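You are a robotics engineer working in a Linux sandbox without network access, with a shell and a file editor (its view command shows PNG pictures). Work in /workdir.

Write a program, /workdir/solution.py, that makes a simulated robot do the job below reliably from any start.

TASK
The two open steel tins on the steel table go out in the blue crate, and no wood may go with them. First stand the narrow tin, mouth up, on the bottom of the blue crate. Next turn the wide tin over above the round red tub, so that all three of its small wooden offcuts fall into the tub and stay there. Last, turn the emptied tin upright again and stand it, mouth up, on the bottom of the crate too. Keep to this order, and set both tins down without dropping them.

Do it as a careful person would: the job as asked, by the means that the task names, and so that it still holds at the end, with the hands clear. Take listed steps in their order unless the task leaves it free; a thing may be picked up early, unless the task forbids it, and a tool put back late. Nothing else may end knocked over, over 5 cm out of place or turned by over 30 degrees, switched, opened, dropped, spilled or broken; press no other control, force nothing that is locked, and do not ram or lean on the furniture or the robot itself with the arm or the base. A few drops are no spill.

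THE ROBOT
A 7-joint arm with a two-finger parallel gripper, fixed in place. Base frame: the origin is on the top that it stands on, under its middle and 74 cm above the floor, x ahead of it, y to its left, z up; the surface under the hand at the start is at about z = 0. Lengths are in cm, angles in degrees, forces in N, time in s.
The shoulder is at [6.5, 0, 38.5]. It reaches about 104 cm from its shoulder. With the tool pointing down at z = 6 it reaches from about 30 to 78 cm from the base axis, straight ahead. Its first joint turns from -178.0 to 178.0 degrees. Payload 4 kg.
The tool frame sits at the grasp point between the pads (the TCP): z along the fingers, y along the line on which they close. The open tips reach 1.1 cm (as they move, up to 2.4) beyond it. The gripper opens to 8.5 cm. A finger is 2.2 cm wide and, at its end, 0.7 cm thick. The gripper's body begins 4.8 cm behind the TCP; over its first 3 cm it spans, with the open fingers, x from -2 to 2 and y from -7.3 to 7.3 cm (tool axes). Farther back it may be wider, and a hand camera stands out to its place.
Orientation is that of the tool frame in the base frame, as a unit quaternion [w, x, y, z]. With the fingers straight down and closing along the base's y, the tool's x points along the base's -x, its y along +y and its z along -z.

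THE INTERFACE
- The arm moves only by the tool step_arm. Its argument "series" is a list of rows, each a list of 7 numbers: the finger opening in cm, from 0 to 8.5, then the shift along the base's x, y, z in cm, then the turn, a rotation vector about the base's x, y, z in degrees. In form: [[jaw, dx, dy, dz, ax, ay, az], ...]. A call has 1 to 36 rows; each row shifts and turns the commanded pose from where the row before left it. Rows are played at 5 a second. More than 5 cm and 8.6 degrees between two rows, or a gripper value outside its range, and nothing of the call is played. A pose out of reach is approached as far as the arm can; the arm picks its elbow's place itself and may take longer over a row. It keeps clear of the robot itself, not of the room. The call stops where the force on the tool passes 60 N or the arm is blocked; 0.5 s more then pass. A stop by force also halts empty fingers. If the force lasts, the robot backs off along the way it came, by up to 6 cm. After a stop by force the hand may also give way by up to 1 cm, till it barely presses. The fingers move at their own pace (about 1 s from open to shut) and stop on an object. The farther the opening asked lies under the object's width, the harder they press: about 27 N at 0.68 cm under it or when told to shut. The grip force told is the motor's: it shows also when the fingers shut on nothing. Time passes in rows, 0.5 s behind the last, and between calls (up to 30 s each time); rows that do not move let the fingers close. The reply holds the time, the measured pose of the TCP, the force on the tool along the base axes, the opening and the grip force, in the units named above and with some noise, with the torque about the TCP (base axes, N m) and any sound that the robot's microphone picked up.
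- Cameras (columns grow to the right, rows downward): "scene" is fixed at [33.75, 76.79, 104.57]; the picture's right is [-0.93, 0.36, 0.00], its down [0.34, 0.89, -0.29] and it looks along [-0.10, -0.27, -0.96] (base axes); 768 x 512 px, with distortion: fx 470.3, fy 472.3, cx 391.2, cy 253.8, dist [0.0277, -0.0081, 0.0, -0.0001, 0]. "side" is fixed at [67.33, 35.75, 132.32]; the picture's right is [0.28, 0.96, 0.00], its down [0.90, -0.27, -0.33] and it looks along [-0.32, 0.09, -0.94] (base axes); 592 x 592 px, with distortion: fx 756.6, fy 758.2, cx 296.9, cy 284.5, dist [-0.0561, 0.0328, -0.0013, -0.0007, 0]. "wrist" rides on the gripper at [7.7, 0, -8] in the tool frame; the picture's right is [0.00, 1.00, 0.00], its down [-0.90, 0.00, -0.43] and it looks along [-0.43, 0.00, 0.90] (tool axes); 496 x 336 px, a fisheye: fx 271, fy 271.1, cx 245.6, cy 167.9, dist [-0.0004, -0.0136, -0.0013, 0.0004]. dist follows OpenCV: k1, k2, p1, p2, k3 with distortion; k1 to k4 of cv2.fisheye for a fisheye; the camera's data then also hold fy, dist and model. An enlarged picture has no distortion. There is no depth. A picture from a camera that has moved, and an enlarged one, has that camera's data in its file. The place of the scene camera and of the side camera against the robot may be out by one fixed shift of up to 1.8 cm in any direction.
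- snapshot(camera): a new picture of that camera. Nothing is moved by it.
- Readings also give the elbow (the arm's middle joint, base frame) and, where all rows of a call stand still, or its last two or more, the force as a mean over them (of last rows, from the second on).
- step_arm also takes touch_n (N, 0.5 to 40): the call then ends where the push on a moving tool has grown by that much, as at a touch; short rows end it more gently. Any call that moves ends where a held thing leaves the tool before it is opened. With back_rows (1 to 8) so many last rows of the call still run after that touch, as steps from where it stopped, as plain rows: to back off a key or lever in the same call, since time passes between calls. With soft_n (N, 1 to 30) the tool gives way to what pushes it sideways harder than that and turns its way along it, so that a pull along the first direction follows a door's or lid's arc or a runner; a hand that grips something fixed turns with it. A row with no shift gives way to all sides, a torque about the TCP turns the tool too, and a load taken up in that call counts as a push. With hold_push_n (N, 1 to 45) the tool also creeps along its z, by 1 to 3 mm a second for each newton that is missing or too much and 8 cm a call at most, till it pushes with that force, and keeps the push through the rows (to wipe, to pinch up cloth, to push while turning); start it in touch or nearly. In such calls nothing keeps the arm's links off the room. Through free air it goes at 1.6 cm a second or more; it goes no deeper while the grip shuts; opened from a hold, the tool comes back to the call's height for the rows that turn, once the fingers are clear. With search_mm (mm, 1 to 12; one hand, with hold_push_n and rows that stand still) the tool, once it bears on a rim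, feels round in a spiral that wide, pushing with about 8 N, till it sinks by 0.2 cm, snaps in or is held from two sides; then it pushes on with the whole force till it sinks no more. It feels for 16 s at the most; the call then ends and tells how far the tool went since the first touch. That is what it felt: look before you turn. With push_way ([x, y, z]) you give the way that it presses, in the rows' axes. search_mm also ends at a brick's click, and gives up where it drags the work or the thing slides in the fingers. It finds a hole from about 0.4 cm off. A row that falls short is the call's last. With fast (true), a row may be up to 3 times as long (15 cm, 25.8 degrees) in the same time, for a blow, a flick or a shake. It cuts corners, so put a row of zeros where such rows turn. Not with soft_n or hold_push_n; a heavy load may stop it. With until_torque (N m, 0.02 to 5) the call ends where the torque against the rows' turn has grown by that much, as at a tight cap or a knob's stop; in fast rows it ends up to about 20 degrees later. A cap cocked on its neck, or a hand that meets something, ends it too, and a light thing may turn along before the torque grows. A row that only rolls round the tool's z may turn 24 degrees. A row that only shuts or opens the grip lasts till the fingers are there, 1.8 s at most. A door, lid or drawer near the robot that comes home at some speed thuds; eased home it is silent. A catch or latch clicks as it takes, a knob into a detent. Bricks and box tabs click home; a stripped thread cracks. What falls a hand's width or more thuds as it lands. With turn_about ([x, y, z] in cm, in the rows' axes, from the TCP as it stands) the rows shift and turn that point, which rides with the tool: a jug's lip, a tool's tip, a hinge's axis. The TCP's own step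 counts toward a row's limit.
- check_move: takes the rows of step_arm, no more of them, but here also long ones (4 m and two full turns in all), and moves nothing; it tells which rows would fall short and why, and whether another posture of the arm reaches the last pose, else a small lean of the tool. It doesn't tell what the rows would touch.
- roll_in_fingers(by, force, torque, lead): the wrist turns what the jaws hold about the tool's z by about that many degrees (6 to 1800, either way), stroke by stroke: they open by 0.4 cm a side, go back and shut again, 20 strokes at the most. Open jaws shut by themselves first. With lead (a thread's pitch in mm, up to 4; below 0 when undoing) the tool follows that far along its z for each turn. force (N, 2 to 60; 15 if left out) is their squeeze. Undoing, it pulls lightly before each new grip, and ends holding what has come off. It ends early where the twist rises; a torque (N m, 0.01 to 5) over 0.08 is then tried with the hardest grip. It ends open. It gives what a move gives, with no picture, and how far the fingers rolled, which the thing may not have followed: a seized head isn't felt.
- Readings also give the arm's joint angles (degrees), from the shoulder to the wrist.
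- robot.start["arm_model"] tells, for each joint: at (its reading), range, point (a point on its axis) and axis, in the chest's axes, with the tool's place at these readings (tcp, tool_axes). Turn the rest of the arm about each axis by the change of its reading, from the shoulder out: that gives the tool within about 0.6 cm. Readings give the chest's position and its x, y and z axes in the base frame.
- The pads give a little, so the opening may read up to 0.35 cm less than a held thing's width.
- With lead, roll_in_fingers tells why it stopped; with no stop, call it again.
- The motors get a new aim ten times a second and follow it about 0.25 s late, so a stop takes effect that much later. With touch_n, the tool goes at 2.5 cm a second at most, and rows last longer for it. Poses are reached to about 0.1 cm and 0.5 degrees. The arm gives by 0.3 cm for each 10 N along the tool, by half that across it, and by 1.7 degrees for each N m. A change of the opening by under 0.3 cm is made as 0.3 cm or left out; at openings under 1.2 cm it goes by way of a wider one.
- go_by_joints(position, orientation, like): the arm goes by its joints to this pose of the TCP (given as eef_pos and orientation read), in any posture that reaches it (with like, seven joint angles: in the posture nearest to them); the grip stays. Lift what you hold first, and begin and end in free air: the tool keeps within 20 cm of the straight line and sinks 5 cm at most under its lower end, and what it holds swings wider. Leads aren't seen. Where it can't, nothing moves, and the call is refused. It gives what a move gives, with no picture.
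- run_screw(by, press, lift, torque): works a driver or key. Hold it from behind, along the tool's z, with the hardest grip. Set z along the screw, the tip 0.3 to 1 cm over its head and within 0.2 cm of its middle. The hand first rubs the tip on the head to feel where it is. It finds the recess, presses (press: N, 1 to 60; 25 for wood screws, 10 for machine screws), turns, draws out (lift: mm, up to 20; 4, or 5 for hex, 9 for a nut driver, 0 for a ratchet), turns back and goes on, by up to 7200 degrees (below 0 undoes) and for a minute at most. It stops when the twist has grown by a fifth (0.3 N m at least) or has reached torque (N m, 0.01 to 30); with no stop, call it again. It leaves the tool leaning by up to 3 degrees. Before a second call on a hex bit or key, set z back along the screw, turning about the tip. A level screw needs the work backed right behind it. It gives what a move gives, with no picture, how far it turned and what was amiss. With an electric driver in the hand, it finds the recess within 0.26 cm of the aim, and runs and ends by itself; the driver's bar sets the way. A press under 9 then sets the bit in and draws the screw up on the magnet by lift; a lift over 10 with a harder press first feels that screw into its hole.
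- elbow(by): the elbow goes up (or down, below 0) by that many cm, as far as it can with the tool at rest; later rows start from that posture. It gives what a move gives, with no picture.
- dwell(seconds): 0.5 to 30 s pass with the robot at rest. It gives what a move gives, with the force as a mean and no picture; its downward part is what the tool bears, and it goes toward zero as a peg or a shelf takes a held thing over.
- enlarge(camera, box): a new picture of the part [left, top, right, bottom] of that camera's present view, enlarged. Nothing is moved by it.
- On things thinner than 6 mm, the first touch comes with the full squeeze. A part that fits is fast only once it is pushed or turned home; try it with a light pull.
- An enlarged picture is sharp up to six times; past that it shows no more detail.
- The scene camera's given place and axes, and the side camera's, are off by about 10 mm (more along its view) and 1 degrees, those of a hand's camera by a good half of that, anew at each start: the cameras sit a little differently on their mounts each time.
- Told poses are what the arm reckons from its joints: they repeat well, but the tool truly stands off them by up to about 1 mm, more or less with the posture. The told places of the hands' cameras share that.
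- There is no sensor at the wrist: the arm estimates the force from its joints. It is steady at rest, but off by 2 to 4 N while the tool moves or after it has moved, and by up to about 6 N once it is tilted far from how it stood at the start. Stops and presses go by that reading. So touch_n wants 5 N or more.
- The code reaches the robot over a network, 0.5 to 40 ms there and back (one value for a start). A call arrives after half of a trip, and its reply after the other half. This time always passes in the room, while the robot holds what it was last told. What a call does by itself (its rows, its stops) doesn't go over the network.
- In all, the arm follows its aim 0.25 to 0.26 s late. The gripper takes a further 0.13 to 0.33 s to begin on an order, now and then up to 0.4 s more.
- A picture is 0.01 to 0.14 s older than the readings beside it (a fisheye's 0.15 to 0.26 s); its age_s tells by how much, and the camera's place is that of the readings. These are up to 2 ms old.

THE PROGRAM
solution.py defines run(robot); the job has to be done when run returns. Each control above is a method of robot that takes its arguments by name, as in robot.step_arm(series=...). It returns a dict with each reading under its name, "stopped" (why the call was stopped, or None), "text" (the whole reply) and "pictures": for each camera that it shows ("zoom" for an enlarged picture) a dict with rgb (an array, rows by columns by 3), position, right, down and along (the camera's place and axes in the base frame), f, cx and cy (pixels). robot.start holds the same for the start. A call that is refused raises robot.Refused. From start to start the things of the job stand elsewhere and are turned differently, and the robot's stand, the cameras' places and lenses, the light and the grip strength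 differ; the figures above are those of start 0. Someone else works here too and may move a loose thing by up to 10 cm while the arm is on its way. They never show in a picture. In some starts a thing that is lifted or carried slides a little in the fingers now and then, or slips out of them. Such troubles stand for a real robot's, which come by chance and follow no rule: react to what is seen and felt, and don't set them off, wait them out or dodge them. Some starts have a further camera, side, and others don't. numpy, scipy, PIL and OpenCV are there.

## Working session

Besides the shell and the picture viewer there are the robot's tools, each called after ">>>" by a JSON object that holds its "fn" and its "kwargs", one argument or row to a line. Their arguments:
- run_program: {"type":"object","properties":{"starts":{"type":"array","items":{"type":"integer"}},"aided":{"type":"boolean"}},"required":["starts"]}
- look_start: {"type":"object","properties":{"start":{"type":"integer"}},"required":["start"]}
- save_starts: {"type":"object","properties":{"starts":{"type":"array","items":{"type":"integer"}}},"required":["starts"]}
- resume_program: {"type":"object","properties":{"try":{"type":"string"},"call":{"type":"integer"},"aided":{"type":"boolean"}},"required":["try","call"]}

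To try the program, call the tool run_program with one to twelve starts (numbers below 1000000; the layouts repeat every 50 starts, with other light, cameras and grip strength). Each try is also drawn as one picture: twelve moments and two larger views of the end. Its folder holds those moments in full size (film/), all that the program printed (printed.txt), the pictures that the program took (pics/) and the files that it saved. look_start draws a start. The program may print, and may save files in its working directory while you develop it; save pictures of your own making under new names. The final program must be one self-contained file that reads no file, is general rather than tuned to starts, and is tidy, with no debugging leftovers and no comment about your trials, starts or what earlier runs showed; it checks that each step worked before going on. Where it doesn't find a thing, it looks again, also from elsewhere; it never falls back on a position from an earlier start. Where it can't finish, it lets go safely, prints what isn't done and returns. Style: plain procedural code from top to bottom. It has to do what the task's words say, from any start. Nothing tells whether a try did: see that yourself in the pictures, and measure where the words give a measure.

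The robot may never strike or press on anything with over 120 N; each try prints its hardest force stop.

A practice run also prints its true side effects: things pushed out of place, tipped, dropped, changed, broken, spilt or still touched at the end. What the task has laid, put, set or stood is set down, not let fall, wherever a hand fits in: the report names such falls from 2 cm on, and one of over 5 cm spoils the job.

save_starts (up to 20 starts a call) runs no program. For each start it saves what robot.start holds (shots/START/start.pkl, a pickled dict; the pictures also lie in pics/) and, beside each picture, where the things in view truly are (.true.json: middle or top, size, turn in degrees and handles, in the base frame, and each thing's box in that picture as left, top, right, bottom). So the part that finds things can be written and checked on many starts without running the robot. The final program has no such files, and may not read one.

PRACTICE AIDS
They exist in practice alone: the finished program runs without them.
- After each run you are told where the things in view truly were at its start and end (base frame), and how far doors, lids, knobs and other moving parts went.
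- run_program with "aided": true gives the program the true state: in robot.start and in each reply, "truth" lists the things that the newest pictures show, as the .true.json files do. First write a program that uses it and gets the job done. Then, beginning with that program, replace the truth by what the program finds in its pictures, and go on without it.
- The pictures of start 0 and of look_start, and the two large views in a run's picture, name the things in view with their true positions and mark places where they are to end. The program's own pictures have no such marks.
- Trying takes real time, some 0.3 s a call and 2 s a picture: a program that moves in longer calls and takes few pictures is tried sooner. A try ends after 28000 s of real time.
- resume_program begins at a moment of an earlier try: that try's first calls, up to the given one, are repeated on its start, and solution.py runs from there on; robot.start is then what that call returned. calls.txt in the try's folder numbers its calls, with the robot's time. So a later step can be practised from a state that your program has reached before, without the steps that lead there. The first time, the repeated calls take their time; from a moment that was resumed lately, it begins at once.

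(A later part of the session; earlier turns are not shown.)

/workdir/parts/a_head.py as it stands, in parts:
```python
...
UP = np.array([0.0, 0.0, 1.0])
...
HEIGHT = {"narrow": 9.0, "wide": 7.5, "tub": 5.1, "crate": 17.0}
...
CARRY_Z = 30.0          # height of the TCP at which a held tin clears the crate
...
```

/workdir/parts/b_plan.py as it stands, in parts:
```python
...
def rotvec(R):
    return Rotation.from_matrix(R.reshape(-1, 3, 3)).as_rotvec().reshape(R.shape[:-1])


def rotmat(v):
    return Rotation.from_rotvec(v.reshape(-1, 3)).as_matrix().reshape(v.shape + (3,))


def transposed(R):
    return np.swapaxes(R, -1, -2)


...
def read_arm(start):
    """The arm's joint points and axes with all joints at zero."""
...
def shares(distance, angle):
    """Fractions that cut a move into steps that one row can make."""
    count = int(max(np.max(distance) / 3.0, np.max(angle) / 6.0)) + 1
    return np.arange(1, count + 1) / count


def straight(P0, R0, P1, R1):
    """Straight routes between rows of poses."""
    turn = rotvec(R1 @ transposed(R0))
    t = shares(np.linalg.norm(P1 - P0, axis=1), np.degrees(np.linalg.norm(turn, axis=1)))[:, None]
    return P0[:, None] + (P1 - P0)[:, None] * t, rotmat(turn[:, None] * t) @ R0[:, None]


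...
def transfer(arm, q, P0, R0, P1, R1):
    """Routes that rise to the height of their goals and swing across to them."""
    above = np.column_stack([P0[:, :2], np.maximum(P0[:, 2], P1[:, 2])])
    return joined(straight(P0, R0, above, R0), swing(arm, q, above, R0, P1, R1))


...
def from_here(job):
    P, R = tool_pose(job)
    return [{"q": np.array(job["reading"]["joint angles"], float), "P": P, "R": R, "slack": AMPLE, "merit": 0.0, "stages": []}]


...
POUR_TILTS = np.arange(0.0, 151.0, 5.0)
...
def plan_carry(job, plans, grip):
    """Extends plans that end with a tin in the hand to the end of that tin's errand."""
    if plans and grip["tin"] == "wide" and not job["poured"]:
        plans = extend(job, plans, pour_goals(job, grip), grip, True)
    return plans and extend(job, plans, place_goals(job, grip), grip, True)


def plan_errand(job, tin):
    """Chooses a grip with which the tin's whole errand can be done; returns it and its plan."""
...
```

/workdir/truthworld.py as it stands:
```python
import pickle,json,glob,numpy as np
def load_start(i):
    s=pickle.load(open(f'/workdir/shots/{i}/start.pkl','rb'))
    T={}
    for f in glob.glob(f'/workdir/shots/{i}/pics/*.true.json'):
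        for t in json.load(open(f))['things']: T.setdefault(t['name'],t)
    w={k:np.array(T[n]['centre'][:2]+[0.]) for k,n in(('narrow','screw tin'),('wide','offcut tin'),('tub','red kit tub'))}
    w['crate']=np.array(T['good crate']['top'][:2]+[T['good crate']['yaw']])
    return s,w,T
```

View /tmp/m1.png

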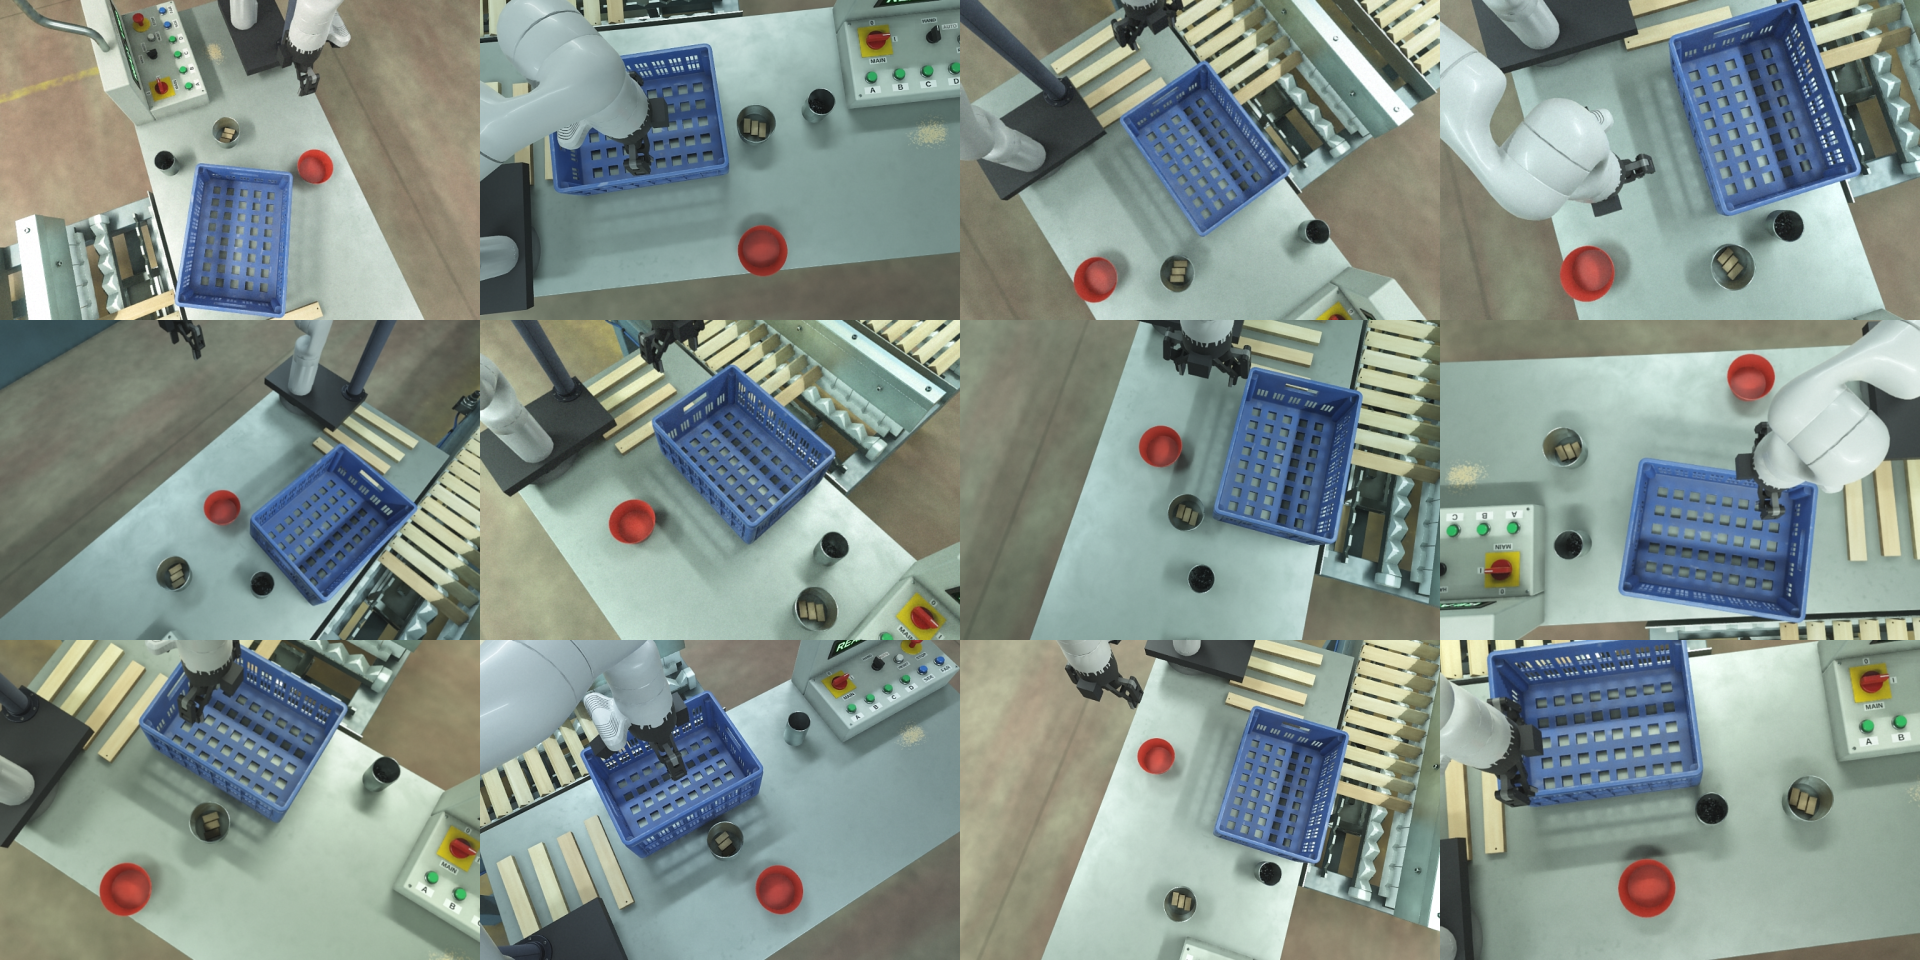

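```bash
cd /workdir && cat > parts/c_base.py <<'EOF'

# ---------------------------------------------------------------- moving

def tool_pose(job):
    w, x, y, z = job["reading"]["orientation"]
    return np.array(job["reading"]["eef_pos"], float), Rotation.from_quat([x, y, z, w]).as_matrix()


def play(job, P, R, **options):
    """Takes the tool along a route; tells whether it got to the end."""
    for part in np.array_split(np.arange(len(P)), (len(P) - 1) // 32 + 1):
        here = tool_pose(job)
        lead = straight(here[0][None], here[1][None], P[part[:1]], R[part[:1]])
        way, turned = np.vstack([here[0], lead[0][0], P[part[1:]]]), np.vstack([[here[1]], lead[1][0], R[part[1:]]])
        steps = np.hstack([np.diff(way, axis=0), np.degrees(rotvec(turned[1:] @ transposed(turned[:-1])))])
        pieces = np.ceil(np.maximum(np.linalg.norm(steps[:, :3], axis=1) / 4.5, np.linalg.norm(steps[:, 3:], axis=1) / 8) + 1e-6)
        steps = np.repeat(steps / pieces[:, None], pieces.astype(int), 0)
        for first in range(0, len(steps), 36):
            rows = [[job["jaw"], *step] for step in steps[first:first + 36].tolist()]
            job["reading"] = job["robot"].step_arm(series=rows, **options)
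            trace_call(job, len(rows), way[-1])
            if job["reading"]["stopped"]:
                return False
        if np.linalg.norm(tool_pose(job)[0] - way[-1]) > 1.5:
            return False
    return True


def move(job, P, R, step=3.0, **options):
    """Takes the tool straight to a pose, `step` cm a row at most."""
    P0, R0 = tool_pose(job)
    turn = rotvec(R @ R0.T)
    t = shares(np.linalg.norm(P - P0) * 3.0 / step, np.degrees(np.linalg.norm(turn)))[:, None]
    return play(job, P0 + (P - P0) * t, rotmat(turn * t) @ R0, **options)


def lift(job, z, step=3.0):
    P, R = tool_pose(job)
    return P[2] > z - 0.5 or move(job, np.append(P[:2], z), R, step)


def travel(job, P, R):
    """Takes the tool to a pose the way that plans do: up, then across."""
    here = from_here(job)[0]
    way = transfer(job["arm"], here["q"][None], here["P"][None], here["R"][None], P[None], R[None])
    return play(job, way[0][0], way[1][0])


def set_jaw(job, opening):
    job["jaw"] = opening
    job["reading"] = job["robot"].step_arm(series=[[opening, 0, 0, 0, 0, 0, 0]] * 3)
    trace_call(job, 3, tool_pose(job)[0])

EOF
cat > aided_main.py <<'EOF'

import pickle, time
NAMES={'screw tin':'narrow','offcut tin':'wide','red kit tub':'tub'}
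def trace_call(job,n,goal):
    r=job['reading']; t=r['text']; k=t.find('heard')
    print('   t%.1f n%d'%(r['time_s'],n),'P',np.round(r['eef_pos'],1),'err',np.round(np.array(r['eef_pos'])-goal,1),'q',np.round(r['joint angles']).astype(int),'F',np.round(r['ft_force'],1),'o',r['opening'],r['grasp_force'],r['stopped'] or '',t[k:k+40] if k>=0 else '')
def absorb(job,truth):
    for t in truth:
        if t['name'] in NAMES:
            n=NAMES[t['name']]; job['truth'][n]=t
            new=np.array(t['centre'][:2]+[0. if t['centre'][2]-HEIGHT[n]/2<0.6 else 1.2])
            if n in job['world'] and n!=job.get('held') and np.linalg.norm(new-job['world'][n])>0.6: print('  MOVED',n,job['world'][n],new,'tool',tool_pose(job)[0])
            job['world'][n]=new
        if t['name']=='good crate': job['world']['crate']=np.array(t['top'][:2]+[t['yaw']])
def look(job,tag,cams=('wrist',)):
    job['reading']=job['robot'].dwell(seconds=0.5)
    for c in cams:
        s=job['robot'].snapshot(camera=c); absorb(job,s['truth'])
        job['log'].append(dict(tag=tag,camera=c,picture=s['pictures'][c],reading={k:v for k,v in job['reading'].items() if k not in('pictures','truth')},truth=s['truth'],grip=job.get('grip'),held=job.get('held')))
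    msg=''
    if job.get('held'):
        t=job['truth'][job['held']]; P,R=tool_pose(job); g=job['grip']
        msg='in-hand d %s tilt %s'%(np.round((np.array(t['centre'])-P)@R-(g['rim']-g['axes'][:,2]*HEIGHT[g['tin']]/2),2),t['tilt'])
    print('look',tag,msg,'F',job['reading']['ft_force'],'o',job['reading']['opening'])
def errand(job,tin):
    for attempt in range(5):
        b=plan_errand(job,tin)
        if not b: print('NO PLAN'); return False
        grip,plan=b; job['grip']=grip; job['jaw']=grip['open']
        print('PLAN',tin,'lean',np.degrees(np.arccos(-grip['axes'][2,2])).round(),'open',grip['open'],'slack',plan['slack'])
        P,R=plan['stages'][0]; was=job['world'][tin].copy()
        if not travel(job,P[0],R[0]): continue
        look(job,'above',('wrist','scene'))
        if np.linalg.norm(job['world'][tin]-was)>1: continue
        move(job,P[-1]+7*UP,R[-1]); look(job,'hover')
        if np.linalg.norm(job['world'][tin]-was)>1: continue
        if not move(job,P[-1],R[-1],step=0.5,touch_n=8): lift(job,CARRY_Z); continue
        look(job,'at')
        set_jaw(job,0.0); job['held']=tin; look(job,'shut')
        ok=lift(job,P[-1][2]+5,1.0); look(job,'lifted')
        ok=ok and lift(job,CARRY_Z if tin=='narrow' else 17,2.0); look(job,'high')
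        if not ok or job['reading']['opening']<0.2:
            print('LOST'); job['held']=None; set_jaw(job,grip['open']); lift(job,CARRY_Z); look(job,'lost',('wrist','scene')); print(job['truth']); continue
        if tin=='wide' and not job['poured']:
            for k in range(3):
                plans=plan_carry(job,from_here(job),grip)
                if not plans: print('NO CARRY'); return False
                P,R=plans[0]['stages'][0]; was=job['world']['tub'].copy()
                ok=travel(job,P[0],R[0]); look(job,'pour0',('wrist','scene'))
                if np.linalg.norm(job['world']['tub']-was)<1: break
            if not ok: print('LOST on way',job['truth']); return False
            n=len(POUR_TILTS)
            ok=play(job,P[1:13],R[1:13]); look(job,'pour60')
            ok=ok and play(job,P[13:n],R[13:n]); look(job,'pour150')
            ok=ok and play(job,P[n:],R[n:]); look(job,'poured',('wrist','scene'))
            job['poured']=True
            if not ok: print('LOST in pour',job['truth']); return False
        plans=plan_carry(job,from_here(job),grip)
        if not plans: print('NO CARRY'); return False
        P,R=plans[0]['stages'][0]
        ok=travel(job,P[0],R[0]); look(job,'overcrate',('wrist','scene'))
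        if not ok: print('LOST on way',job['truth']); return False
        move(job,P[-1]+3*UP,R[-1],2.0); look(job,'low')
        move(job,P[-1]-0.8*UP,R[-1],0.15,touch_n=6); look(job,'down')
        set_jaw(job,grip['open']); job['held']=None
        lift(job,P[-1][2]+6,1.0); look(job,'left'); lift(job,CARRY_Z); look(job,'done',('wrist','scene'))
        return True
PAN={0:(34,19.5,-90),39:(34,19.5,-90),14:(37.8,-10.2,-135),16:(37.8,-10.2,-135),17:(37.8,-10.2,-135),29:(37.8,-10.2,-135),31:(37.8,-10.2,-135)}
def run(robot):
    np.set_printoptions(suppress=True,linewidth=200)
    job={'robot':robot,'arm':read_arm(robot.start),'world':{},'truth':{},'reading':robot.start,'poured':False,'jaw':8.5,'log':[]}
    absorb(job,robot.start['truth'])
    if job['world']['crate'][1]>60: job['world']['panel']=np.array(PAN[0])
    try:
        errand(job,'narrow') and errand(job,'wide')
    finally:
        pickle.dump(job['log'],open('log.pkl','wb'))
EOF
cat parts/a_head.py parts/b_plan.py parts/c_base.py aided_main.py > solution.py; python3 -c "
from truthworld import *
for i in range(40):
    s,w,T=load_start(i); print(i,{k:v.round(0).tolist() for k,v in w.items()})
"
```

```text
0 {'narrow': [50.0, 43.0, 0.0], 'wide': [27.0, 40.0, 0.0], 'tub': [2.0, 62.0, 0.0], 'crate': [35.0, 75.0, -116.0]}
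1 {'narrow': [87.0, 29.0, 0.0], 'wide': [70.0, 26.0, 0.0], 'tub': [68.0, -6.0, 0.0], 'crate': [42.0, 28.0, -177.0]}
2 {'narrow': [72.0, 54.0, 0.0], 'wide': [58.0, 16.0, 0.0], 'tub': [46.0, -4.0, 0.0], 'crate': [34.0, 42.0, 0.0]}
3 {'narrow': [65.0, 41.0, 0.0], 'wide': [70.0, 26.0, 0.0], 'tub': [62.0, -6.0, 0.0], 'crate': [39.0, 42.0, 0.0]}
4 {'narrow': [70.0, 39.0, 0.0], 'wide': [86.0, 17.0, 0.0], 'tub': [61.0, 12.0, 0.0], 'crate': [42.0, 41.0, 174.0]}
5 {'narrow': [79.0, 42.0, 0.0], 'wide': [86.0, 28.0, 0.0], 'tub': [39.0, 8.0, 0.0], 'crate': [44.0, 42.0, 0.0]}
6 {'narrow': [80.0, 28.0, 0.0], 'wide': [65.0, 20.0, 0.0], 'tub': [48.0, 8.0, 0.0], 'crate': [44.0, 42.0, 0.0]}
7 {'narrow': [88.0, 39.0, 0.0], 'wide': [89.0, 15.0, 0.0], 'tub': [41.0, -2.0, 0.0], 'crate': [52.0, 38.0, 169.0]}
8 {'narrow': [80.0, 51.0, 0.0], 'wide': [50.0, 18.0, 0.0], 'tub': [41.0, -6.0, 0.0], 'crate': [44.0, 42.0, 0.0]}
9 {'narrow': [84.0, 38.0, 0.0], 'wide': [47.0, 19.0, 0.0], 'tub': [53.0, 1.0, 0.0], 'crate': [44.0, 42.0, 0.0]}
10 {'narrow': [70.0, 47.0, 0.0], 'wide': [87.0, 24.0, 0.0], 'tub': [45.0, 2.0, 0.0], 'crate': [44.0, 42.0, 0.0]}
11 {'narrow': [65.0, 21.0, 0.0], 'wide': [86.0, 20.0, 0.0], 'tub': [49.0, 6.0, 0.0], 'crate': [44.0, 42.0, 0.0]}
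12 {'narrow': [74.0, 39.0, 0.0], 'wide': [89.0, 25.0, 0.0], 'tub': [82.0, 1.0, 0.0], 'crate': [40.0, 32.0, 81.0]}
13 {'narrow': [85.0, 23.0, 0.0], 'wide': [56.0, 19.0, 0.0], 'tub': [70.0, -2.0, 0.0], 'crate': [44.0, 42.0, 0.0]}
14 {'narrow': [62.0, -7.0, 0.0], 'wide': [46.0, -2.0, 0.0], 'tub': [50.0, 48.0, 0.0], 'crate': [76.0, 32.0, -137.0]}
15 {'narrow': [79.0, 51.0, 0.0], 'wide': [85.0, 16.0, 0.0], 'tub': [45.0, -3.0, 0.0], 'crate': [36.0, 28.0, -87.0]}
16 {'narrow': [56.0, -6.0, 0.0], 'wide': [46.0, 18.0, 0.0], 'tub': [54.0, 42.0, 0.0], 'crate': [82.0, 26.0, -138.0]}
17 {'narrow': [64.0, -10.0, 0.0], 'wide': [45.0, 15.0, 0.0], 'tub': [42.0, 39.0, 0.0], 'crate': [83.0, 24.0, -135.0]}
18 {'narrow': [79.0, 38.0, 0.0], 'wide': [78.0, 20.0, 0.0], 'tub': [69.0, -4.0, 0.0], 'crate': [46.0, 32.0, 56.0]}
19 {'narrow': [68.0, 39.0, 0.0], 'wide': [72.0, 28.0, 0.0], 'tub': [74.0, -2.0, 0.0], 'crate': [42.0, 26.0, -75.0]}
20 {'narrow': [72.0, 44.0, 0.0], 'wide': [83.0, 27.0, 0.0], 'tub': [62.0, -2.0, 0.0], 'crate': [44.0, 33.0, 65.0]}
21 {'narrow': [70.0, 55.0, 0.0], 'wide': [76.0, 38.0, 0.0], 'tub': [66.0, -0.0, 0.0], 'crate': [32.0, 26.0, -97.0]}
22 {'narrow': [85.0, 52.0, 0.0], 'wide': [76.0, 21.0, 0.0], 'tub': [55.0, -3.0, 0.0], 'crate': [50.0, 31.0, -102.0]}
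23 {'narrow': [84.0, 40.0, 0.0], 'wide': [85.0, 20.0, 0.0], 'tub': [63.0, 13.0, 0.0], 'crate': [44.0, 42.0, 0.0]}
24 {'narrow': [55.0, 53.0, 0.0], 'wide': [59.0, 21.0, 0.0], 'tub': [46.0, -3.0, 0.0], 'crate': [14.0, 42.0, 0.0]}
25 {'narrow': [78.0, 33.0, 0.0], 'wide': [84.0, 22.0, 0.0], 'tub': [59.0, 3.0, 0.0], 'crate': [47.0, 31.0, 90.0]}
26 {'narrow': [84.0, 21.0, 0.0], 'wide': [72.0, 26.0, 0.0], 'tub': [80.0, 5.0, 0.0], 'crate': [46.0, 30.0, 78.0]}
27 {'narrow': [74.0, 50.0, 0.0], 'wide': [81.0, 24.0, 0.0], 'tub': [35.0, 0.0, 0.0], 'crate': [41.0, 34.0, 47.0]}
28 {'narrow': [69.0, 47.0, 0.0], 'wide': [61.0, 15.0, 0.0], 'tub': [39.0, 2.0, 0.0], 'crate': [25.0, 39.0, 170.0]}
29 {'narrow': [52.0, -6.0, 0.0], 'wide': [48.0, 13.0, 0.0], 'tub': [53.0, 43.0, 0.0], 'crate': [80.0, 22.0, -143.0]}
30 {'narrow': [89.0, 27.0, 0.0], 'wide': [74.0, 24.0, 0.0], 'tub': [77.0, -5.0, 0.0], 'crate': [44.0, 42.0, 0.0]}
31 {'narrow': [70.0, -1.0, 0.0], 'wide': [60.0, 38.0, 0.0], 'tub': [30.0, 30.0, 0.0], 'crate': [83.0, 24.0, -135.0]}
32 {'narrow': [84.0, 40.0, 0.0], 'wide': [81.0, 26.0, 0.0], 'tub': [40.0, 3.0, 0.0], 'crate': [44.0, 42.0, 0.0]}
33 {'narrow': [83.0, 43.0, 0.0], 'wide': [83.0, 17.0, 0.0], 'tub': [71.0, 2.0, 0.0], 'crate': [36.0, 39.0, 179.0]}
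34 {'narrow': [72.0, 45.0, 0.0], 'wide': [67.0, 20.0, 0.0], 'tub': [35.0, -6.0, 0.0], 'crate': [37.0, 34.0, -104.0]}
35 {'narrow': [77.0, 29.0, 0.0], 'wide': [85.0, 17.0, 0.0], 'tub': [52.0, 3.0, 0.0], 'crate': [44.0, 35.0, 85.0]}
36 {'narrow': [81.0, 50.0, 0.0], 'wide': [63.0, 17.0, 0.0], 'tub': [82.0, 3.0, 0.0], 'crate': [39.0, 31.0, 86.0]}
37 {'narrow': [73.0, 51.0, 0.0], 'wide': [84.0, 35.0, 0.0], 'tub': [47.0, -3.0, 0.0], 'crate': [45.0, 32.0, 93.0]}
38 {'narrow': [78.0, -4.0, 0.0], 'wide': [64.0, -24.0, 0.0], 'tub': [31.0, -39.0, 0.0], 'crate': [47.0, 13.0, -45.0]}
39 {'narrow': [35.0, 33.0, 0.0], 'wide': [39.0, 49.0, 0.0], 'tub': [3.0, 54.0, 0.0], 'crate': [35.0, 80.0, -5.0]}
```

>>> {"fn": "run_program", "kwargs": {
  "starts": [1,2,3,4],
  "aided": true
}}

```text
start 1: the program ran to its end; ended at 123 s after 89 calls; force stops 0; side effects: none; picture: runs/010_start1/film.png
truly, at the start (base frame, cm): screw tin middle [87.2, 29.2, 4.5], turned -66.0 degrees; good crate top [41.8, 28.3, 1.2], turned -177.0 degrees; offcut tin middle [70.4, 25.8, 3.8], turned 81.0 degrees; red kit tub middle [68.5, -6.0, 2.5], turned -176.0 degrees; beech offcut middle [72.4, 25.0, 1.1], turned 81.0 degrees; beech offcut middle [70.4, 25.8, 1.1], turned 81.0 degrees; beech offcut middle [68.4, 26.6, 1.1], turned 81.0 degrees; blue crate middle [41.8, 28.3, 8.5], turned -177.0 degrees
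truly, at the end (base frame, cm): screw tin middle [30.2, 30.9, 5.7], turned 66.0 degrees; good crate top [41.8, 28.3, 1.2], turned -177.0 degrees; offcut tin middle [50.1, 32.4, 5.0], turned -111.0 degrees; red kit tub middle [68.3, -6.0, 2.5], turned -176.0 degrees; beech offcut middle [68.9, -8.2, 1.3], turned -177.0 degrees; beech offcut middle [69.8, -5.6, 1.3], turned -148.0 degrees; beech offcut middle [65.5, -5.9, 1.1], turned -91.0 degrees; blue crate middle [41.8, 28.3, 8.5], turned -177.0 degrees; short beech rail middle [16.1, 31.8, 0.9], turned 88.0 degrees
truly, parts that move: lane A step key slides from 0 (shut) to 5 (open) mm: -0 at the start, -0 to -0 on the way, -0 at the end; lane B step key slides from 0 (shut) to 5 (open) mm: -0 at the start, -0 to -0 on the way, -0 at the end; main switch turns from 0 (shut) to 90 (open) degrees: 90 at the start, 90 to 90 on the way, 90 at the end; lane C step key slides from 0 (shut) to 5 (open) mm: -0 at the start, -0 to -0 on the way, -0 at the end; mode switch turns from 0 (shut) to 60 (open) degrees: 0 at the start, 0 to 0 on the way, 0 at the end; lane D step key slides from 0 (shut) to 5 (open) mm: -0 at the start, -0 to -0 on the way, -0 at the end; reset key slides from 0 (shut) to 5 (open) mm: -0 at the start, -0 to -0 on the way, -0 at the end; side conveyor step key slides from 0 (shut) to 5 (open) mm: -0 at the start, -0 to -0 on the way, -0 at the end
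.0  
look at  F [1.3, 0.4, 1.5] o 3.36
   t70.7 n3 P [73.4 29.4  7.3] err [0. 0. 0.] q [ 49  85  53  35 -20  66 -81] F [ 1.6 -0.5  1.6] o 0.65 21.2  
look shut in-hand d [-0.02 -0.3  -0.03] tilt 0 F [1.9, -0.3, 1.8] o 0.65
   t73.3 n5 P [73.5 29.4 12.2] err [ 0.1 -0.  -0. ] q [ 50  80  53  37 -19  68 -79] F [-0.5  1.3 -1.2] o 0.6 22.0  
look lifted in-hand d [-0.09 -0.4   0.17] tilt 3 F [-0.4, 1.5, -0.8] o 0.6
   t75.5 n3 P [73.5 29.4 17. ] err [0. 0. 0.] q [ 50  76  53  36 -18  71 -78] F [ 1.2  1.6 -0.9] o 0.6 21.1  
look high in-hand d [-0.16 -0.42  0.15] tilt 3 F [0.5, 2.5, -0.4] o 0.6
   t79.7 n12 P [72.1 -0.1 17. ] err [-0.   0.1  0. ] q [ 35  56  42  87 -17  24 -40] F [ 0.6  1.1 -0.6] o 0.6 20.8  
look pour0 in-hand d [-0.14 -0.37  0.14] tilt 3 F [0.2, 1.6, -0.7] o 0.6
   t83.9 n13 P [74.6 -4.6 18.6] err [-0. -0. -0.] q [  0  49  -2 106 -27 -28 -76] F [-0.2  1.3  0.3] o 0.6 21.0  
look pour60 in-hand d [-0.1  -0.43  0.19] tilt 62 F [0.0, 1.3, 0.6] o 0.6
   t89.5 n19 P [ 65.8 -11.   22.8] err [-0.1  0.   0. ] q [ -49  100  -35  104   62 -101 -125] F [-0.2  0.  -1.9] o 0.6 21.1  
look pour150 in-hand d [-0.17 -0.48  0.15] tilt 150 F [-0.2, 0.1, -2.0] o 0.6
   t97.1 n30 P [72.2 -0.2 18.1] err [0.1 0.  0.1] q [ 39  59  52  87 -34  28 -26] F [1.5 2.3 0.2] o 0.6 21.5  
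look poured in-hand d [-0.09 -0.33  0.19] tilt 3 F [1.3, 2.1, 0.3] o 0.6
   t105.0 n31 P [46.4 29.8 30. ] err [-0.  0.  0.] q [ -2  40 -32  86 -16  63 104] F [ 3.4 -0.3  0.2] o 0.6 21.0  
look overcrate in-hand d [-0.36 -0.44  0.18] tilt 3 F [3.5, -0.4, 0.1] o 0.6
   t108.6 n10 P [46.5 29.8 11.5] err [ 0.1  0.  -0. ] q [ -1  58 -29  92 -13  41 113] F [ 1.7 -0.7  0.2] o 0.6 21.2  
look low in-hand d [-0.27 -0.48  0.19] tilt 3 F [2.1, -0.1, 0.3] o 0.6
   t114.3 n26 P [46.5 29.8  8.8] err [ 0.1 -0.   1.1] q [ -1  62 -29  92 -12  39 114] F [ 2.4 -0.6  0.6] o 0.6 20.7 stopped in row 21: the force on the tool changed by as much as was asked; the commanded pose now lies on the row's line, as far along as the tool got 
look down in-hand d [-0.23 -0.43  0.17] tilt 2 F [1.3, -0.3, 1.8] o 0.6
   t117.1 n3 P [46.4 29.8  8.8] err [0. 0. 0.] q [  0  62 -29  92 -12  39 114] F [ 2.1 -0.2  1.4] o 3.29 0.1  
   t119.0 n6 P [46.4 29.8 14.5] err [ 0. -0.  0.] q [ -1  55 -30  92 -13  45 111] F [ 2.2  0.6 -0.7] o 3.29 0.1  
look left  F [2.2, 0.5, -0.7] o 3.29
   t121.9 n6 P [46.4 29.8 30.1] err [-0.  -0.   0.1] q [ -2  40 -32  86 -15  63 103] F [ 2.1 -1.2 -0.9] o 3.29 0.1  
look done  F [2.3, -1.2, -0.8] o 3.29

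start 2: the program ran to its end; ended at 112 s after 88 calls; force stops 0; side effects: none; picture: runs/010_start2/film.png
truly, at the start (base frame, cm): screw tin middle [71.5, 54.4, 4.5], turned 12.0 degrees; good crate top [34.0, 42.0, 1.2], turned 0.0 degrees; offcut tin middle [57.8, 15.7, 3.8], turned -125.0 degrees; red kit tub middle [45.6, -4.5, 2.5], turned -139.0 degrees; beech offcut middle [56.4, 17.3, 1.1], turned -125.0 degrees; beech offcut middle [57.8, 15.7, 1.1], turned -125.0 degrees; beech offcut middle [59.2, 14.1, 1.1], turned -125.0 degrees; blue crate middle [34.0, 42.0, 8.5], turned 0.0 degrees
truly, at the end (base frame, cm): screw tin middle [45.4, 45.2, 5.7], turned 12.0 degrees; good crate top [34.0, 42.0, 1.2], turned 0.0 degrees; offcut tin middle [32.2, 45.8, 5.0], turned -77.0 degrees; red kit tub middle [45.6, -4.7, 2.5], turned -139.0 degrees; beech offcut middle [42.7, -5.0, 1.1], turned 79.0 degrees; beech offcut middle [46.0, -2.5, 1.1], turned -93.0 degrees; beech offcut middle [45.2, -6.7, 1.1], turned -131.0 degrees; blue crate middle [34.0, 42.0, 8.5], turned 0.0 degrees; short beech rail middle [6.1, 31.8, 0.9], turned 88.0 degrees; short beech rail middle [24.6, 74.5, -1.2], turned 90.0 degrees; short beech rail middle [17.9, 74.4, -1.2], turned 90.0 degrees; short beech rail middle [-2.1, 30.9, 0.9], turned 90.0 degrees
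truly, parts that move: main switch turns from 0 (shut) to 90 (open) degrees: 90 at the start, 90 to 90 on the way, 90 at the end; lane A step key slides from 0 (shut) to 5 (open) mm: -0 at the start, -0 to -0 on the way, -0 at the end; lane B step key slides from 0 (shut) to 5 (open) mm: -0 at the start, -0 to -0 on the way, -0 at the end; mode switch turns from 0 (shut) to 60 (open) degrees: 0 at the start, 0 to 0 on the way, 0 at the end; lane C step key slides from 0 (shut) to 5 (open) mm: -0 at the start, -0 to -0 on the way, -0 at the end; lane D step key slides from 0 (shut) to 5 (open) mm: -0 at the start, -0 to -0 on the way, -0 at the end; walking beam slides from 0 (shut) to 67 (open) mm: 0 at the start, 0 to 0 on the way, 0 at the end; beam lift slides from 0 (shut) to 61 (open) mm: -0 at the start, -0 to -0 on the way, -0 at the end
2, 0.8] o 3.28
   t60.2 n3 P [54.6 19.2  7.5] err [0. 0. 0.] q [-14  64 -36 126 -12 -39  53] F [0.1 1.  1.3] o 0.72 30.3  
look shut in-hand d [-0.16 -0.22 -0.16] tilt 0 F [0.1, 1.0, 1.3] o 0.72
   t62.8 n5 P [54.5 19.2 12.5] err [-0.1  0.   0.1] q [-14  55 -38 127 -16 -32  51] F [ 0.2  1.5 -1.8] o 0.68 30.2  
look lifted in-hand d [-0.29 -0.42 -0.01] tilt 3 F [0.1, 1.5, -1.8] o 0.68
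   t65.0 n3 P [54.5 19.2 17. ] err [-0.  0.  0.] q [-14  46 -38 127 -19 -25  50] F [ 0.1  1.1 -1.1] o 0.68 30.6  
look high in-hand d [-0.31 -0.41  0.03] tilt 3 F [-0.3, 1.5, -0.8] o 0.68
   t69.4 n12 P [38.9 -3.4 16.9] err [ 0.  -0.1 -0.1] q [-79  60 -60 124  21  30  85] F [ 0.2  2.2 -0.9] o 0.68 30.6  
look pour0 in-hand d [-0.26 -0.45  0.05] tilt 3 F [-0.2, 1.9, -1.0] o 0.68
   t73.6 n13 P [43.8  1.4 18.8] err [-0.   0.1 -0. ] q [-69  59 -49 120 -19  30  35] F [-1.2  1.9 -0.9] o 0.68 30.4  
look pour60 in-hand d [-0.25 -0.33  0.09] tilt 62 F [-1.0, 1.9, -0.8] o 0.68
   t79.0 n19 P [49.6 -8.7 19.8] err [-0.  -0.  -0.1] q [-66  97 -34  75 -43  95 -19] F [-0.1  0.8 -3.1] o 0.68 31.0  heard: thud
look pour150 in-hand d [-0.24 -0.3   0.09] tilt 150 F [-0.2, 0.9, -3.0] o 0.68
   t86.6 n30 P [38.8 -3.4 18. ] err [-0. -0.  0.] q [-80  58 -61 124  18  31  86] F [-1.1  2.4 -0.6] o 0.68 30.5  
look poured in-hand d [-0.27 -0.42  0.11] tilt 3 F [-1.4, 2.5, -0.6] o 0.68
   t93.7 n27 P [27.8 45.8 30. ] err [0.1 0.  0. ] q [ 18  25 -45 122  -8   3  37] F [ 1.   0.1 -0.8] o 0.68 30.5  
look overcrate in-hand d [-0.26 -0.45  0.1 ] tilt 3 F [0.1, 0.1, -0.7] o 0.68
   t97.4 n10 P [27.6 45.8 11.6] err [-0.1 -0.  -0.1] q [ 28  55 -34 129  -2 -30  45] F [-1.8  1.  -0.7] o 0.68 31.0  
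look low in-hand d [-0.31 -0.36  0.02] tilt 3 F [-1.6, 0.8, -0.6] o 0.68
   t103.7 n26 P [27.7 45.9  8.9] err [-0.   0.1  1. ] q [ 30  59 -32 128  -1 -34  45] F [-1.2  0.   0. ] o 0.68 31.0 stopped in row 23: the force on the tool changed by as much as was asked; the commanded pose now lies on the row's line, as far along as the tool got 
look down in-hand d [-0.16 -0.33 -0.03] tilt 1 F [-1.1, -0.1, 0.3] o 0.68
   t106.5 n3 P [27.7 45.9  8.9] err [0. 0. 0.] q [ 29  60 -32 128  -1 -34  45] F [-1.5  0.3  0. ] o 3.28 0.0  
   t108.2 n6 P [27.6 45.8 14.7] err [-0.1 -0.1  0. ] q [ 28  49 -35 129  -3 -26  42] F [-0.6  0.8 -0.5] o 3.28 0.1  
look left  F [-1.0, 0.4, -0.4] o 3.28
   t111.0 n6 P [27.7 45.9 30. ] err [0. 0. 0.] q [ 18  25 -46 122  -7   3  36] F [-1.  1. -2.] o 3.28 0.0  
look done  F [-0.9, 0.9, -2.1] o 3.28

start 3: the program ran to its end; ended at 114 s after 88 calls; force stops 0; side effects: none; picture: runs/010_start3/film.png
truly, at the start (base frame, cm): screw tin middle [65.4, 40.8, 4.5], turned 145.0 degrees; good crate top [39.0, 42.0, 1.2], turned 0.0 degrees; offcut tin middle [70.5, 26.3, 3.8], turned -61.0 degrees; red kit tub middle [62.2, -5.8, 2.5], turned 121.0 degrees; beech offcut middle [68.4, 25.7, 1.1], turned -60.0 degrees; beech offcut middle [70.5, 26.3, 1.1], turned -60.0 degrees; beech offcut middle [72.6, 26.9, 1.1], turned -60.0 degrees; blue crate middle [39.0, 42.0, 8.5], turned 0.0 degrees
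truly, at the end (base frame, cm): screw tin middle [48.8, 35.8, 5.7], turned -47.0 degrees; good crate top [39.0, 42.0, 1.2], turned 0.0 degrees; offcut tin middle [33.1, 47.1, 5.0], turned -25.0 degrees; red kit tub middle [62.1, -5.9, 2.5], turned 121.0 degrees; beech offcut middle [59.8, -6.2, 1.1], turned 2.0 degrees; beech offcut middle [61.9, -4.0, 1.1], turned -170.0 degrees; beech offcut middle [60.7, -8.8, 1.1], turned -25.0 degrees; blue crate middle [39.0, 42.0, 8.5], turned 0.0 degrees; short beech rail middle [11.1, 31.8, 0.9], turned 88.0 degrees; short beech rail middle [2.9, 30.9, 0.9], turned 90.0 degrees; short beech rail middle [29.6, 74.5, -1.2], turned 90.0 degrees; short beech rail middle [22.9, 74.4, -1.2], turned 90.0 degrees
truly, parts that move: lane A step key slides from 0 (shut) to 5 (open) mm: -0 at the start, -0 to -0 on the way, -0 at the end; lane B step key slides from 0 (shut) to 5 (open) mm: -0 at the start, -0 to -0 on the way, -0 at the end; main switch turns from 0 (shut) to 90 (open) degrees: 90 at the start, 90 to 90 on the way, 90 at the end; lane C step key slides from 0 (shut) to 5 (open) mm: -0 at the start, -0 to -0 on the way, -0 at the end; walking beam slides from 0 (shut) to 67 (open) mm: 0 at the start, 0 to 0 on the way, 0 at the end
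 [1.5, -0.4, -0.3] o 3.28
   t64.3 n3 P [65.8 26.1  7.5] err [0. 0. 0.] q [-12  73 -37  75  -8  32  91] F [ 1.3 -0.7  1.2] o 0.71 36.1  
look shut in-hand d [-0.01 -0.19  0.01] tilt 1 F [1.6, -1.1, 1.8] o 0.71
   t66.9 n5 P [65.6 26.  12.4] err [-0.1 -0.  -0. ] q [-12  67 -38  76  -9  36  88] F [ 1.4 -0.2 -1.2] o 0.71 36.1  
look lifted in-hand d [-0.11 -0.27  0.11] tilt 3 F [1.2, -0.2, -1.3] o 0.71
   t69.0 n3 P [65.7 26.1 17. ] err [0. 0. 0.] q [-12  63 -38  75  -9  40  86] F [ 2.9  0.4 -2.2] o 0.71 35.6  
look high in-hand d [-0.06 -0.31  0.14] tilt 3 F [2.6, 0.4, -2.4] o 0.71
   t73.2 n12 P [56.5 -2.  17. ] err [-0.  0.  0.] q [-55  54 -46 113 -15  12  89] F [ 0.6  0.7 -1.8] o 0.71 36.3  
look pour0 in-hand d [-0.11 -0.3   0.13] tilt 3 F [0.4, 0.6, -2.1] o 0.71
   t77.4 n13 P [63.   0.3 18.8] err [-0.  0. -0.] q [-51  58 -43 106 -57  18  44] F [ 0.5 -0.7 -1.2] o 0.71 35.7  
look pour60 in-hand d [-0.08 -0.39  0.13] tilt 62 F [0.8, -1.0, -1.0] o 0.71
   t82.7 n19 P [ 64.2 -11.3  19.9] err [ 0.  -0.1  0.1] q [-62  98 -39  73 -64  79  -9] F [ 1.8 -0.3  0. ] o 0.71 36.1  
look pour150 in-hand d [-0.11 -0.39  0.14] tilt 150 F [1.4, 0.1, -0.3] o 0.71
   t90.2 n30 P [56.5 -2.  18. ] err [-0.  0.  0.] q [-54  52 -45 113 -18  13  91] F [ 1.  -0.1 -1.6] o 0.71 36.5  
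look poured in-hand d [-0.14 -0.31  0.17] tilt 3 F [0.9, 0.2, -2.1] o 0.71
   t96.7 n24 P [29.3 44.3 29.9] err [-0.  -0.  -0.1] q [  4  42 -56 104  -8  36  79] F [ 3.3 -1.1  0.7] o 0.67 35.4  
look overcrate in-hand d [-0.13 -0.35  0.14] tilt 3 F [3.0, -1.3, 0.8] o 0.67
   t100.2 n10 P [29.3 44.3 11.7] err [-0. -0.  0.] q [ 10  63 -46 109   1  14  86] F [ 2.  -1.1 -2.1] o 0.67 35.7  
look low in-hand d [-0.12 -0.21  0.2 ] tilt 2 F [1.8, -1.1, -2.3] o 0.67
   t106.1 n26 P [29.4 44.4  8.9] err [0.  0.  1.1] q [ 10  67 -45 109   2  10  87] F [ 3.6 -0.8  0.4] o 0.71 35.6 stopped in row 22: the force on the tool changed by as much as was asked; the commanded pose now lies on the row's line, as far along as the tool got 
look down in-hand d [-0.08 -0.28  0.13] tilt 2 F [3.0, -0.6, 0.5] o 0.71
   t108.8 n3 P [29.4 44.3  8.8] err [0. 0. 0.] q [ 10  66 -45 109   2  11  86] F [ 3.1 -0.3 -0.6] o 3.28 0.1  
   t110.5 n6 P [29.4 44.3 14.7] err [-0.  -0.   0.1] q [  9  59 -48 110   0  16  83] F [ 2.2  0.1 -1.2] o 3.28 0.0  
look left  F [2.4, 0.1, -1.1] o 3.28
   t113.3 n6 P [29.4 44.3 30.1] err [-0.   0.   0.1] q [  4  41 -56 104  -6  36  77] F [ 0.9 -0.1 -0.3] o 3.28 0.0  
look done  F [0.6, -0.4, -0.3] o 3.28

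start 4: the program ran to its end; ended at 116 s after 89 calls; force stops 0; side effects: none; picture: runs/010_start4/film.png
truly, at the start (base frame, cm): screw tin middle [70.1, 38.6, 4.5], turned 87.0 degrees; good crate top [42.2, 41.0, 1.2], turned 174.0 degrees; offcut tin middle [86.0, 17.4, 3.8], turned -15.0 degrees; red kit tub middle [60.9, 12.2, 2.5], turned -142.0 degrees; beech offcut middle [85.0, 15.5, 1.1], turned -15.0 degrees; beech offcut middle [86.0, 17.4, 1.1], turned -15.0 degrees; beech offcut middle [87.0, 19.3, 1.1], turned -15.0 degrees
truly, at the end (base frame, cm): screw tin middle [31.6, 48.7, 5.7], turned 148.0 degrees; good crate top [42.2, 41.0, 1.2], turned 174.0 degrees; offcut tin middle [48.9, 37.8, 5.0], turned -64.0 degrees; red kit tub middle [60.9, 12.1, 2.5], turned -142.0 degrees; beech offcut middle [58.0, 10.3, 1.3], turned -53.0 degrees; beech offcut middle [60.1, 12.2, 2.4], turned 5.0 degrees; beech offcut middle [62.6, 10.3, 1.1], turned 38.0 degrees; blue crate middle [42.2, 41.0, 8.5], turned 174.0 degrees; short beech rail middle [16.1, 31.8, 0.9], turned 88.0 degrees
truly, parts that move: lane A step key slides from 0 (shut) to 5 (open) mm: -0 at the start, -0 to -0 on the way, -0 at the end; main switch turns from 0 (shut) to 90 (open) degrees: 90 at the start, 90 to 90 on the way, 90 at the end; lane B step key slides from 0 (shut) to 5 (open) mm: -0 at the start, -0 to -0 on the way, -0 at the end; lane C step key slides from 0 (shut) to 5 (open) mm: -0 at the start, -0 to -0 on the way, -0 at the end; walking beam slides from 0 (shut) to 67 (open) mm: 0 at the start, 0 to 0 on the way, 0 at the end; beam lift slides from 0 (shut) to 61 (open) mm: -0 at the start, -0 to -0 on the way, -0 at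 the end; lane D step key slides from 0 (shut) to 5 (open) mm: -0 at the start, -0 to -0 on the way, -0 at the end; mode switch turns from 0 (shut) to 60 (open) degrees: 0 at the start, 0 to 0 on the way, 0 at the end
[1.7, 0.3, 0.1] o 3.31
   t66.1 n3 P [81.3 18.3  7.5] err [0. 0. 0.] q [-13  87 -52  38  15  52  75] F [ 1.2 -0.6  1.3] o 0.7 31.1  
look shut in-hand d [-0.12 -0.2  -0.1 ] tilt 0 F [1.0, -0.1, 1.4] o 0.7
   t68.8 n5 P [81.2 18.3 12.4] err [-0.1 -0.  -0.1] q [-13  82 -52  40  14  54  72] F [-0.5  0.8 -1.9] o 0.66 30.6  
look lifted in-hand d [-0.22 -0.35  0.09] tilt 3 F [-0.8, 0.7, -1.7] o 0.66
   t71.2 n3 P [81.3 18.3 17. ] err [ 0.1 -0.   0. ] q [-13  78 -52  39  14  57  70] F [ 1.9  1.  -0.5] o 0.66 30.5  
look high in-hand d [-0.19 -0.32  0.03] tilt 3 F [1.8, 1.5, -0.8] o 0.66
   t77.2 n20 P [61.8 18.9 30.1] err [ 0.  -0.   0.1] q [ 66  37  50 104   0  19 -46] F [-0.1 -1.1 -0.4] o 0.66 30.5  
look pour0 in-hand d [-0.26 -0.42  0.07] tilt 3 F [-0.3, -0.9, -0.3] o 0.66
   t81.4 n13 P [65.1 16.6 23.4] err [-0.1  0.   0. ] q [ 20  38   2 121 -12 -31 -82] F [-0.1  0.2 -0.8] o 0.66 30.5  
look pour60 in-hand d [-0.3  -0.38  0.07] tilt 62 F [-0.1, 0.3, -1.1] o 0.66
   t86.8 n19 P [60.6  6.5 19.9] err [0. 0. 0.] q [ -37  100  -27  112   70 -100 -126] F [ 2.7 -0.7 -1.1] o 0.66 31.0  
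look pour150 in-hand d [-0.17 -0.3   0.11] tilt 151 F [2.8, -0.5, -1.2] o 0.66
   t94.4 n30 P [61.8 18.9 31. ] err [-0.1 -0.1 -0.1] q [ 71  39  58 104 -15  22 -32] F [-0.6  0.6  0. ] o 0.66 30.6  
look poured in-hand d [-0.23 -0.46  0.11] tilt 2 F [-0.3, -0.3, 0.9] o 0.66
   t98.2 n11 P [46.6 41.8 30.1] err [-0.   0.   0.1] q [ 86  30  42 111  -9  10 -22] F [-0.6  0.6  0.5] o 0.66 30.4  
look overcrate in-hand d [-0.22 -0.41  0.13] tilt 3 F [-0.3, 1.2, 0.9] o 0.66
   t102.0 n10 P [46.6 41.8 11.6] err [-0.   0.  -0.1] q [ 74  52  26 116 -13 -18 -26] F [-0.3  0.3 -1.1] o 0.66 30.2  
look low in-hand d [-0.26 -0.4   0.08] tilt 3 F [-0.3, 0.1, -1.2] o 0.66
   t107.7 n26 P [46.6 41.8  9. ] err [0.  0.1 1.1] q [ 74  56  25 114 -14 -20 -27] F [1.7 0.8 1.6] o 0.66 30.7 stopped in row 21: the force on the tool changed by as much as was asked; the commanded pose now lies on the row's line, as far along as the tool got 
look down in-hand d [-0.19 -0.35  0.09] tilt 2 F [1.8, 1.5, 1.8] o 0.66
   t110.4 n3 P [46.6 41.8  9. ] err [0. 0. 0.] q [ 74  56  25 115 -14 -20 -27] F [1.6 1.4 1.5] o 3.28 0.0  
   t112.2 n6 P [46.6 41.8 14.7] err [-0. -0.  0.] q [ 76  48  28 116 -13 -13 -24] F [-0.5 -1.  -0.5] o 3.28 0.0  
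look left  F [-0.1, -0.6, 0.6] o 3.28
   t114.9 n6 P [46.6 41.8 30. ] err [0. 0. 0.] q [ 87  31  44 111 -11  10 -20] F [ 0.5  0.7 -2.4] o 3.28 0.1  
look done  F [-0.1, 0.7, -2.6] o 3.28
```

```bash
cd /workdir && python3 - <<'EOF'
s=open('aided_main.py').read()
s=s.replace("import pickle, time\n","import pickle, time, builtins\ndef print(*a):\n    with open('log.txt','a') as f: builtins.print(*a,file=f)\n")
open('aided_main.py','w').write(s)
EOF
cat parts/a_head.py parts/b_plan.py parts/c_base.py aided_main.py > solution.py; grep -h -v '^   t' runs/010_start1/printed.txt | head -14 | cut -c1-150; grep -l MOVED runs/010*/printed.txt
```

```text
PLAN narrow lean 35.0 open 8.5 slack 3.0
look above  F [1.0, 0.7, 0.5] o 8.52
look hover  F [0.7, -0.9, 1.7] o 8.52
look at  F [1.0, -0.2, 1.9] o 8.52
look shut in-hand d [-0.1   0.03  0.05] tilt 0 F [0.8, 0.0, 2.1] o 6.91
look lifted in-hand d [-0.1   0.13  0.04] tilt 0 F [1.8, 0.3, -1.1] o 6.91
look high in-hand d [-0.14  0.08  0.04] tilt 0 F [0.4, 0.3, -0.7] o 6.91
look overcrate in-hand d [-0.09 -0.05  0.01] tilt 1 F [3.0, -0.1, -1.1] o 6.91
look low in-hand d [-0.11 -0.04  0.07] tilt 0 F [1.8, -0.5, -0.2] o 6.91
look down in-hand d [-0.15 -0.01  0.05] tilt 0 F [2.4, -0.8, 2.0] o 6.91
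look left  F [2.7, -0.3, -0.8] o 8.52
look done  F [2.9, -0.3, -1.4] o 8.52
PLAN wide lean 34.0 open 3.3 slack 1.8886910960046421
look above  F [0.4, 0.9, 0.3] o 3.36
```

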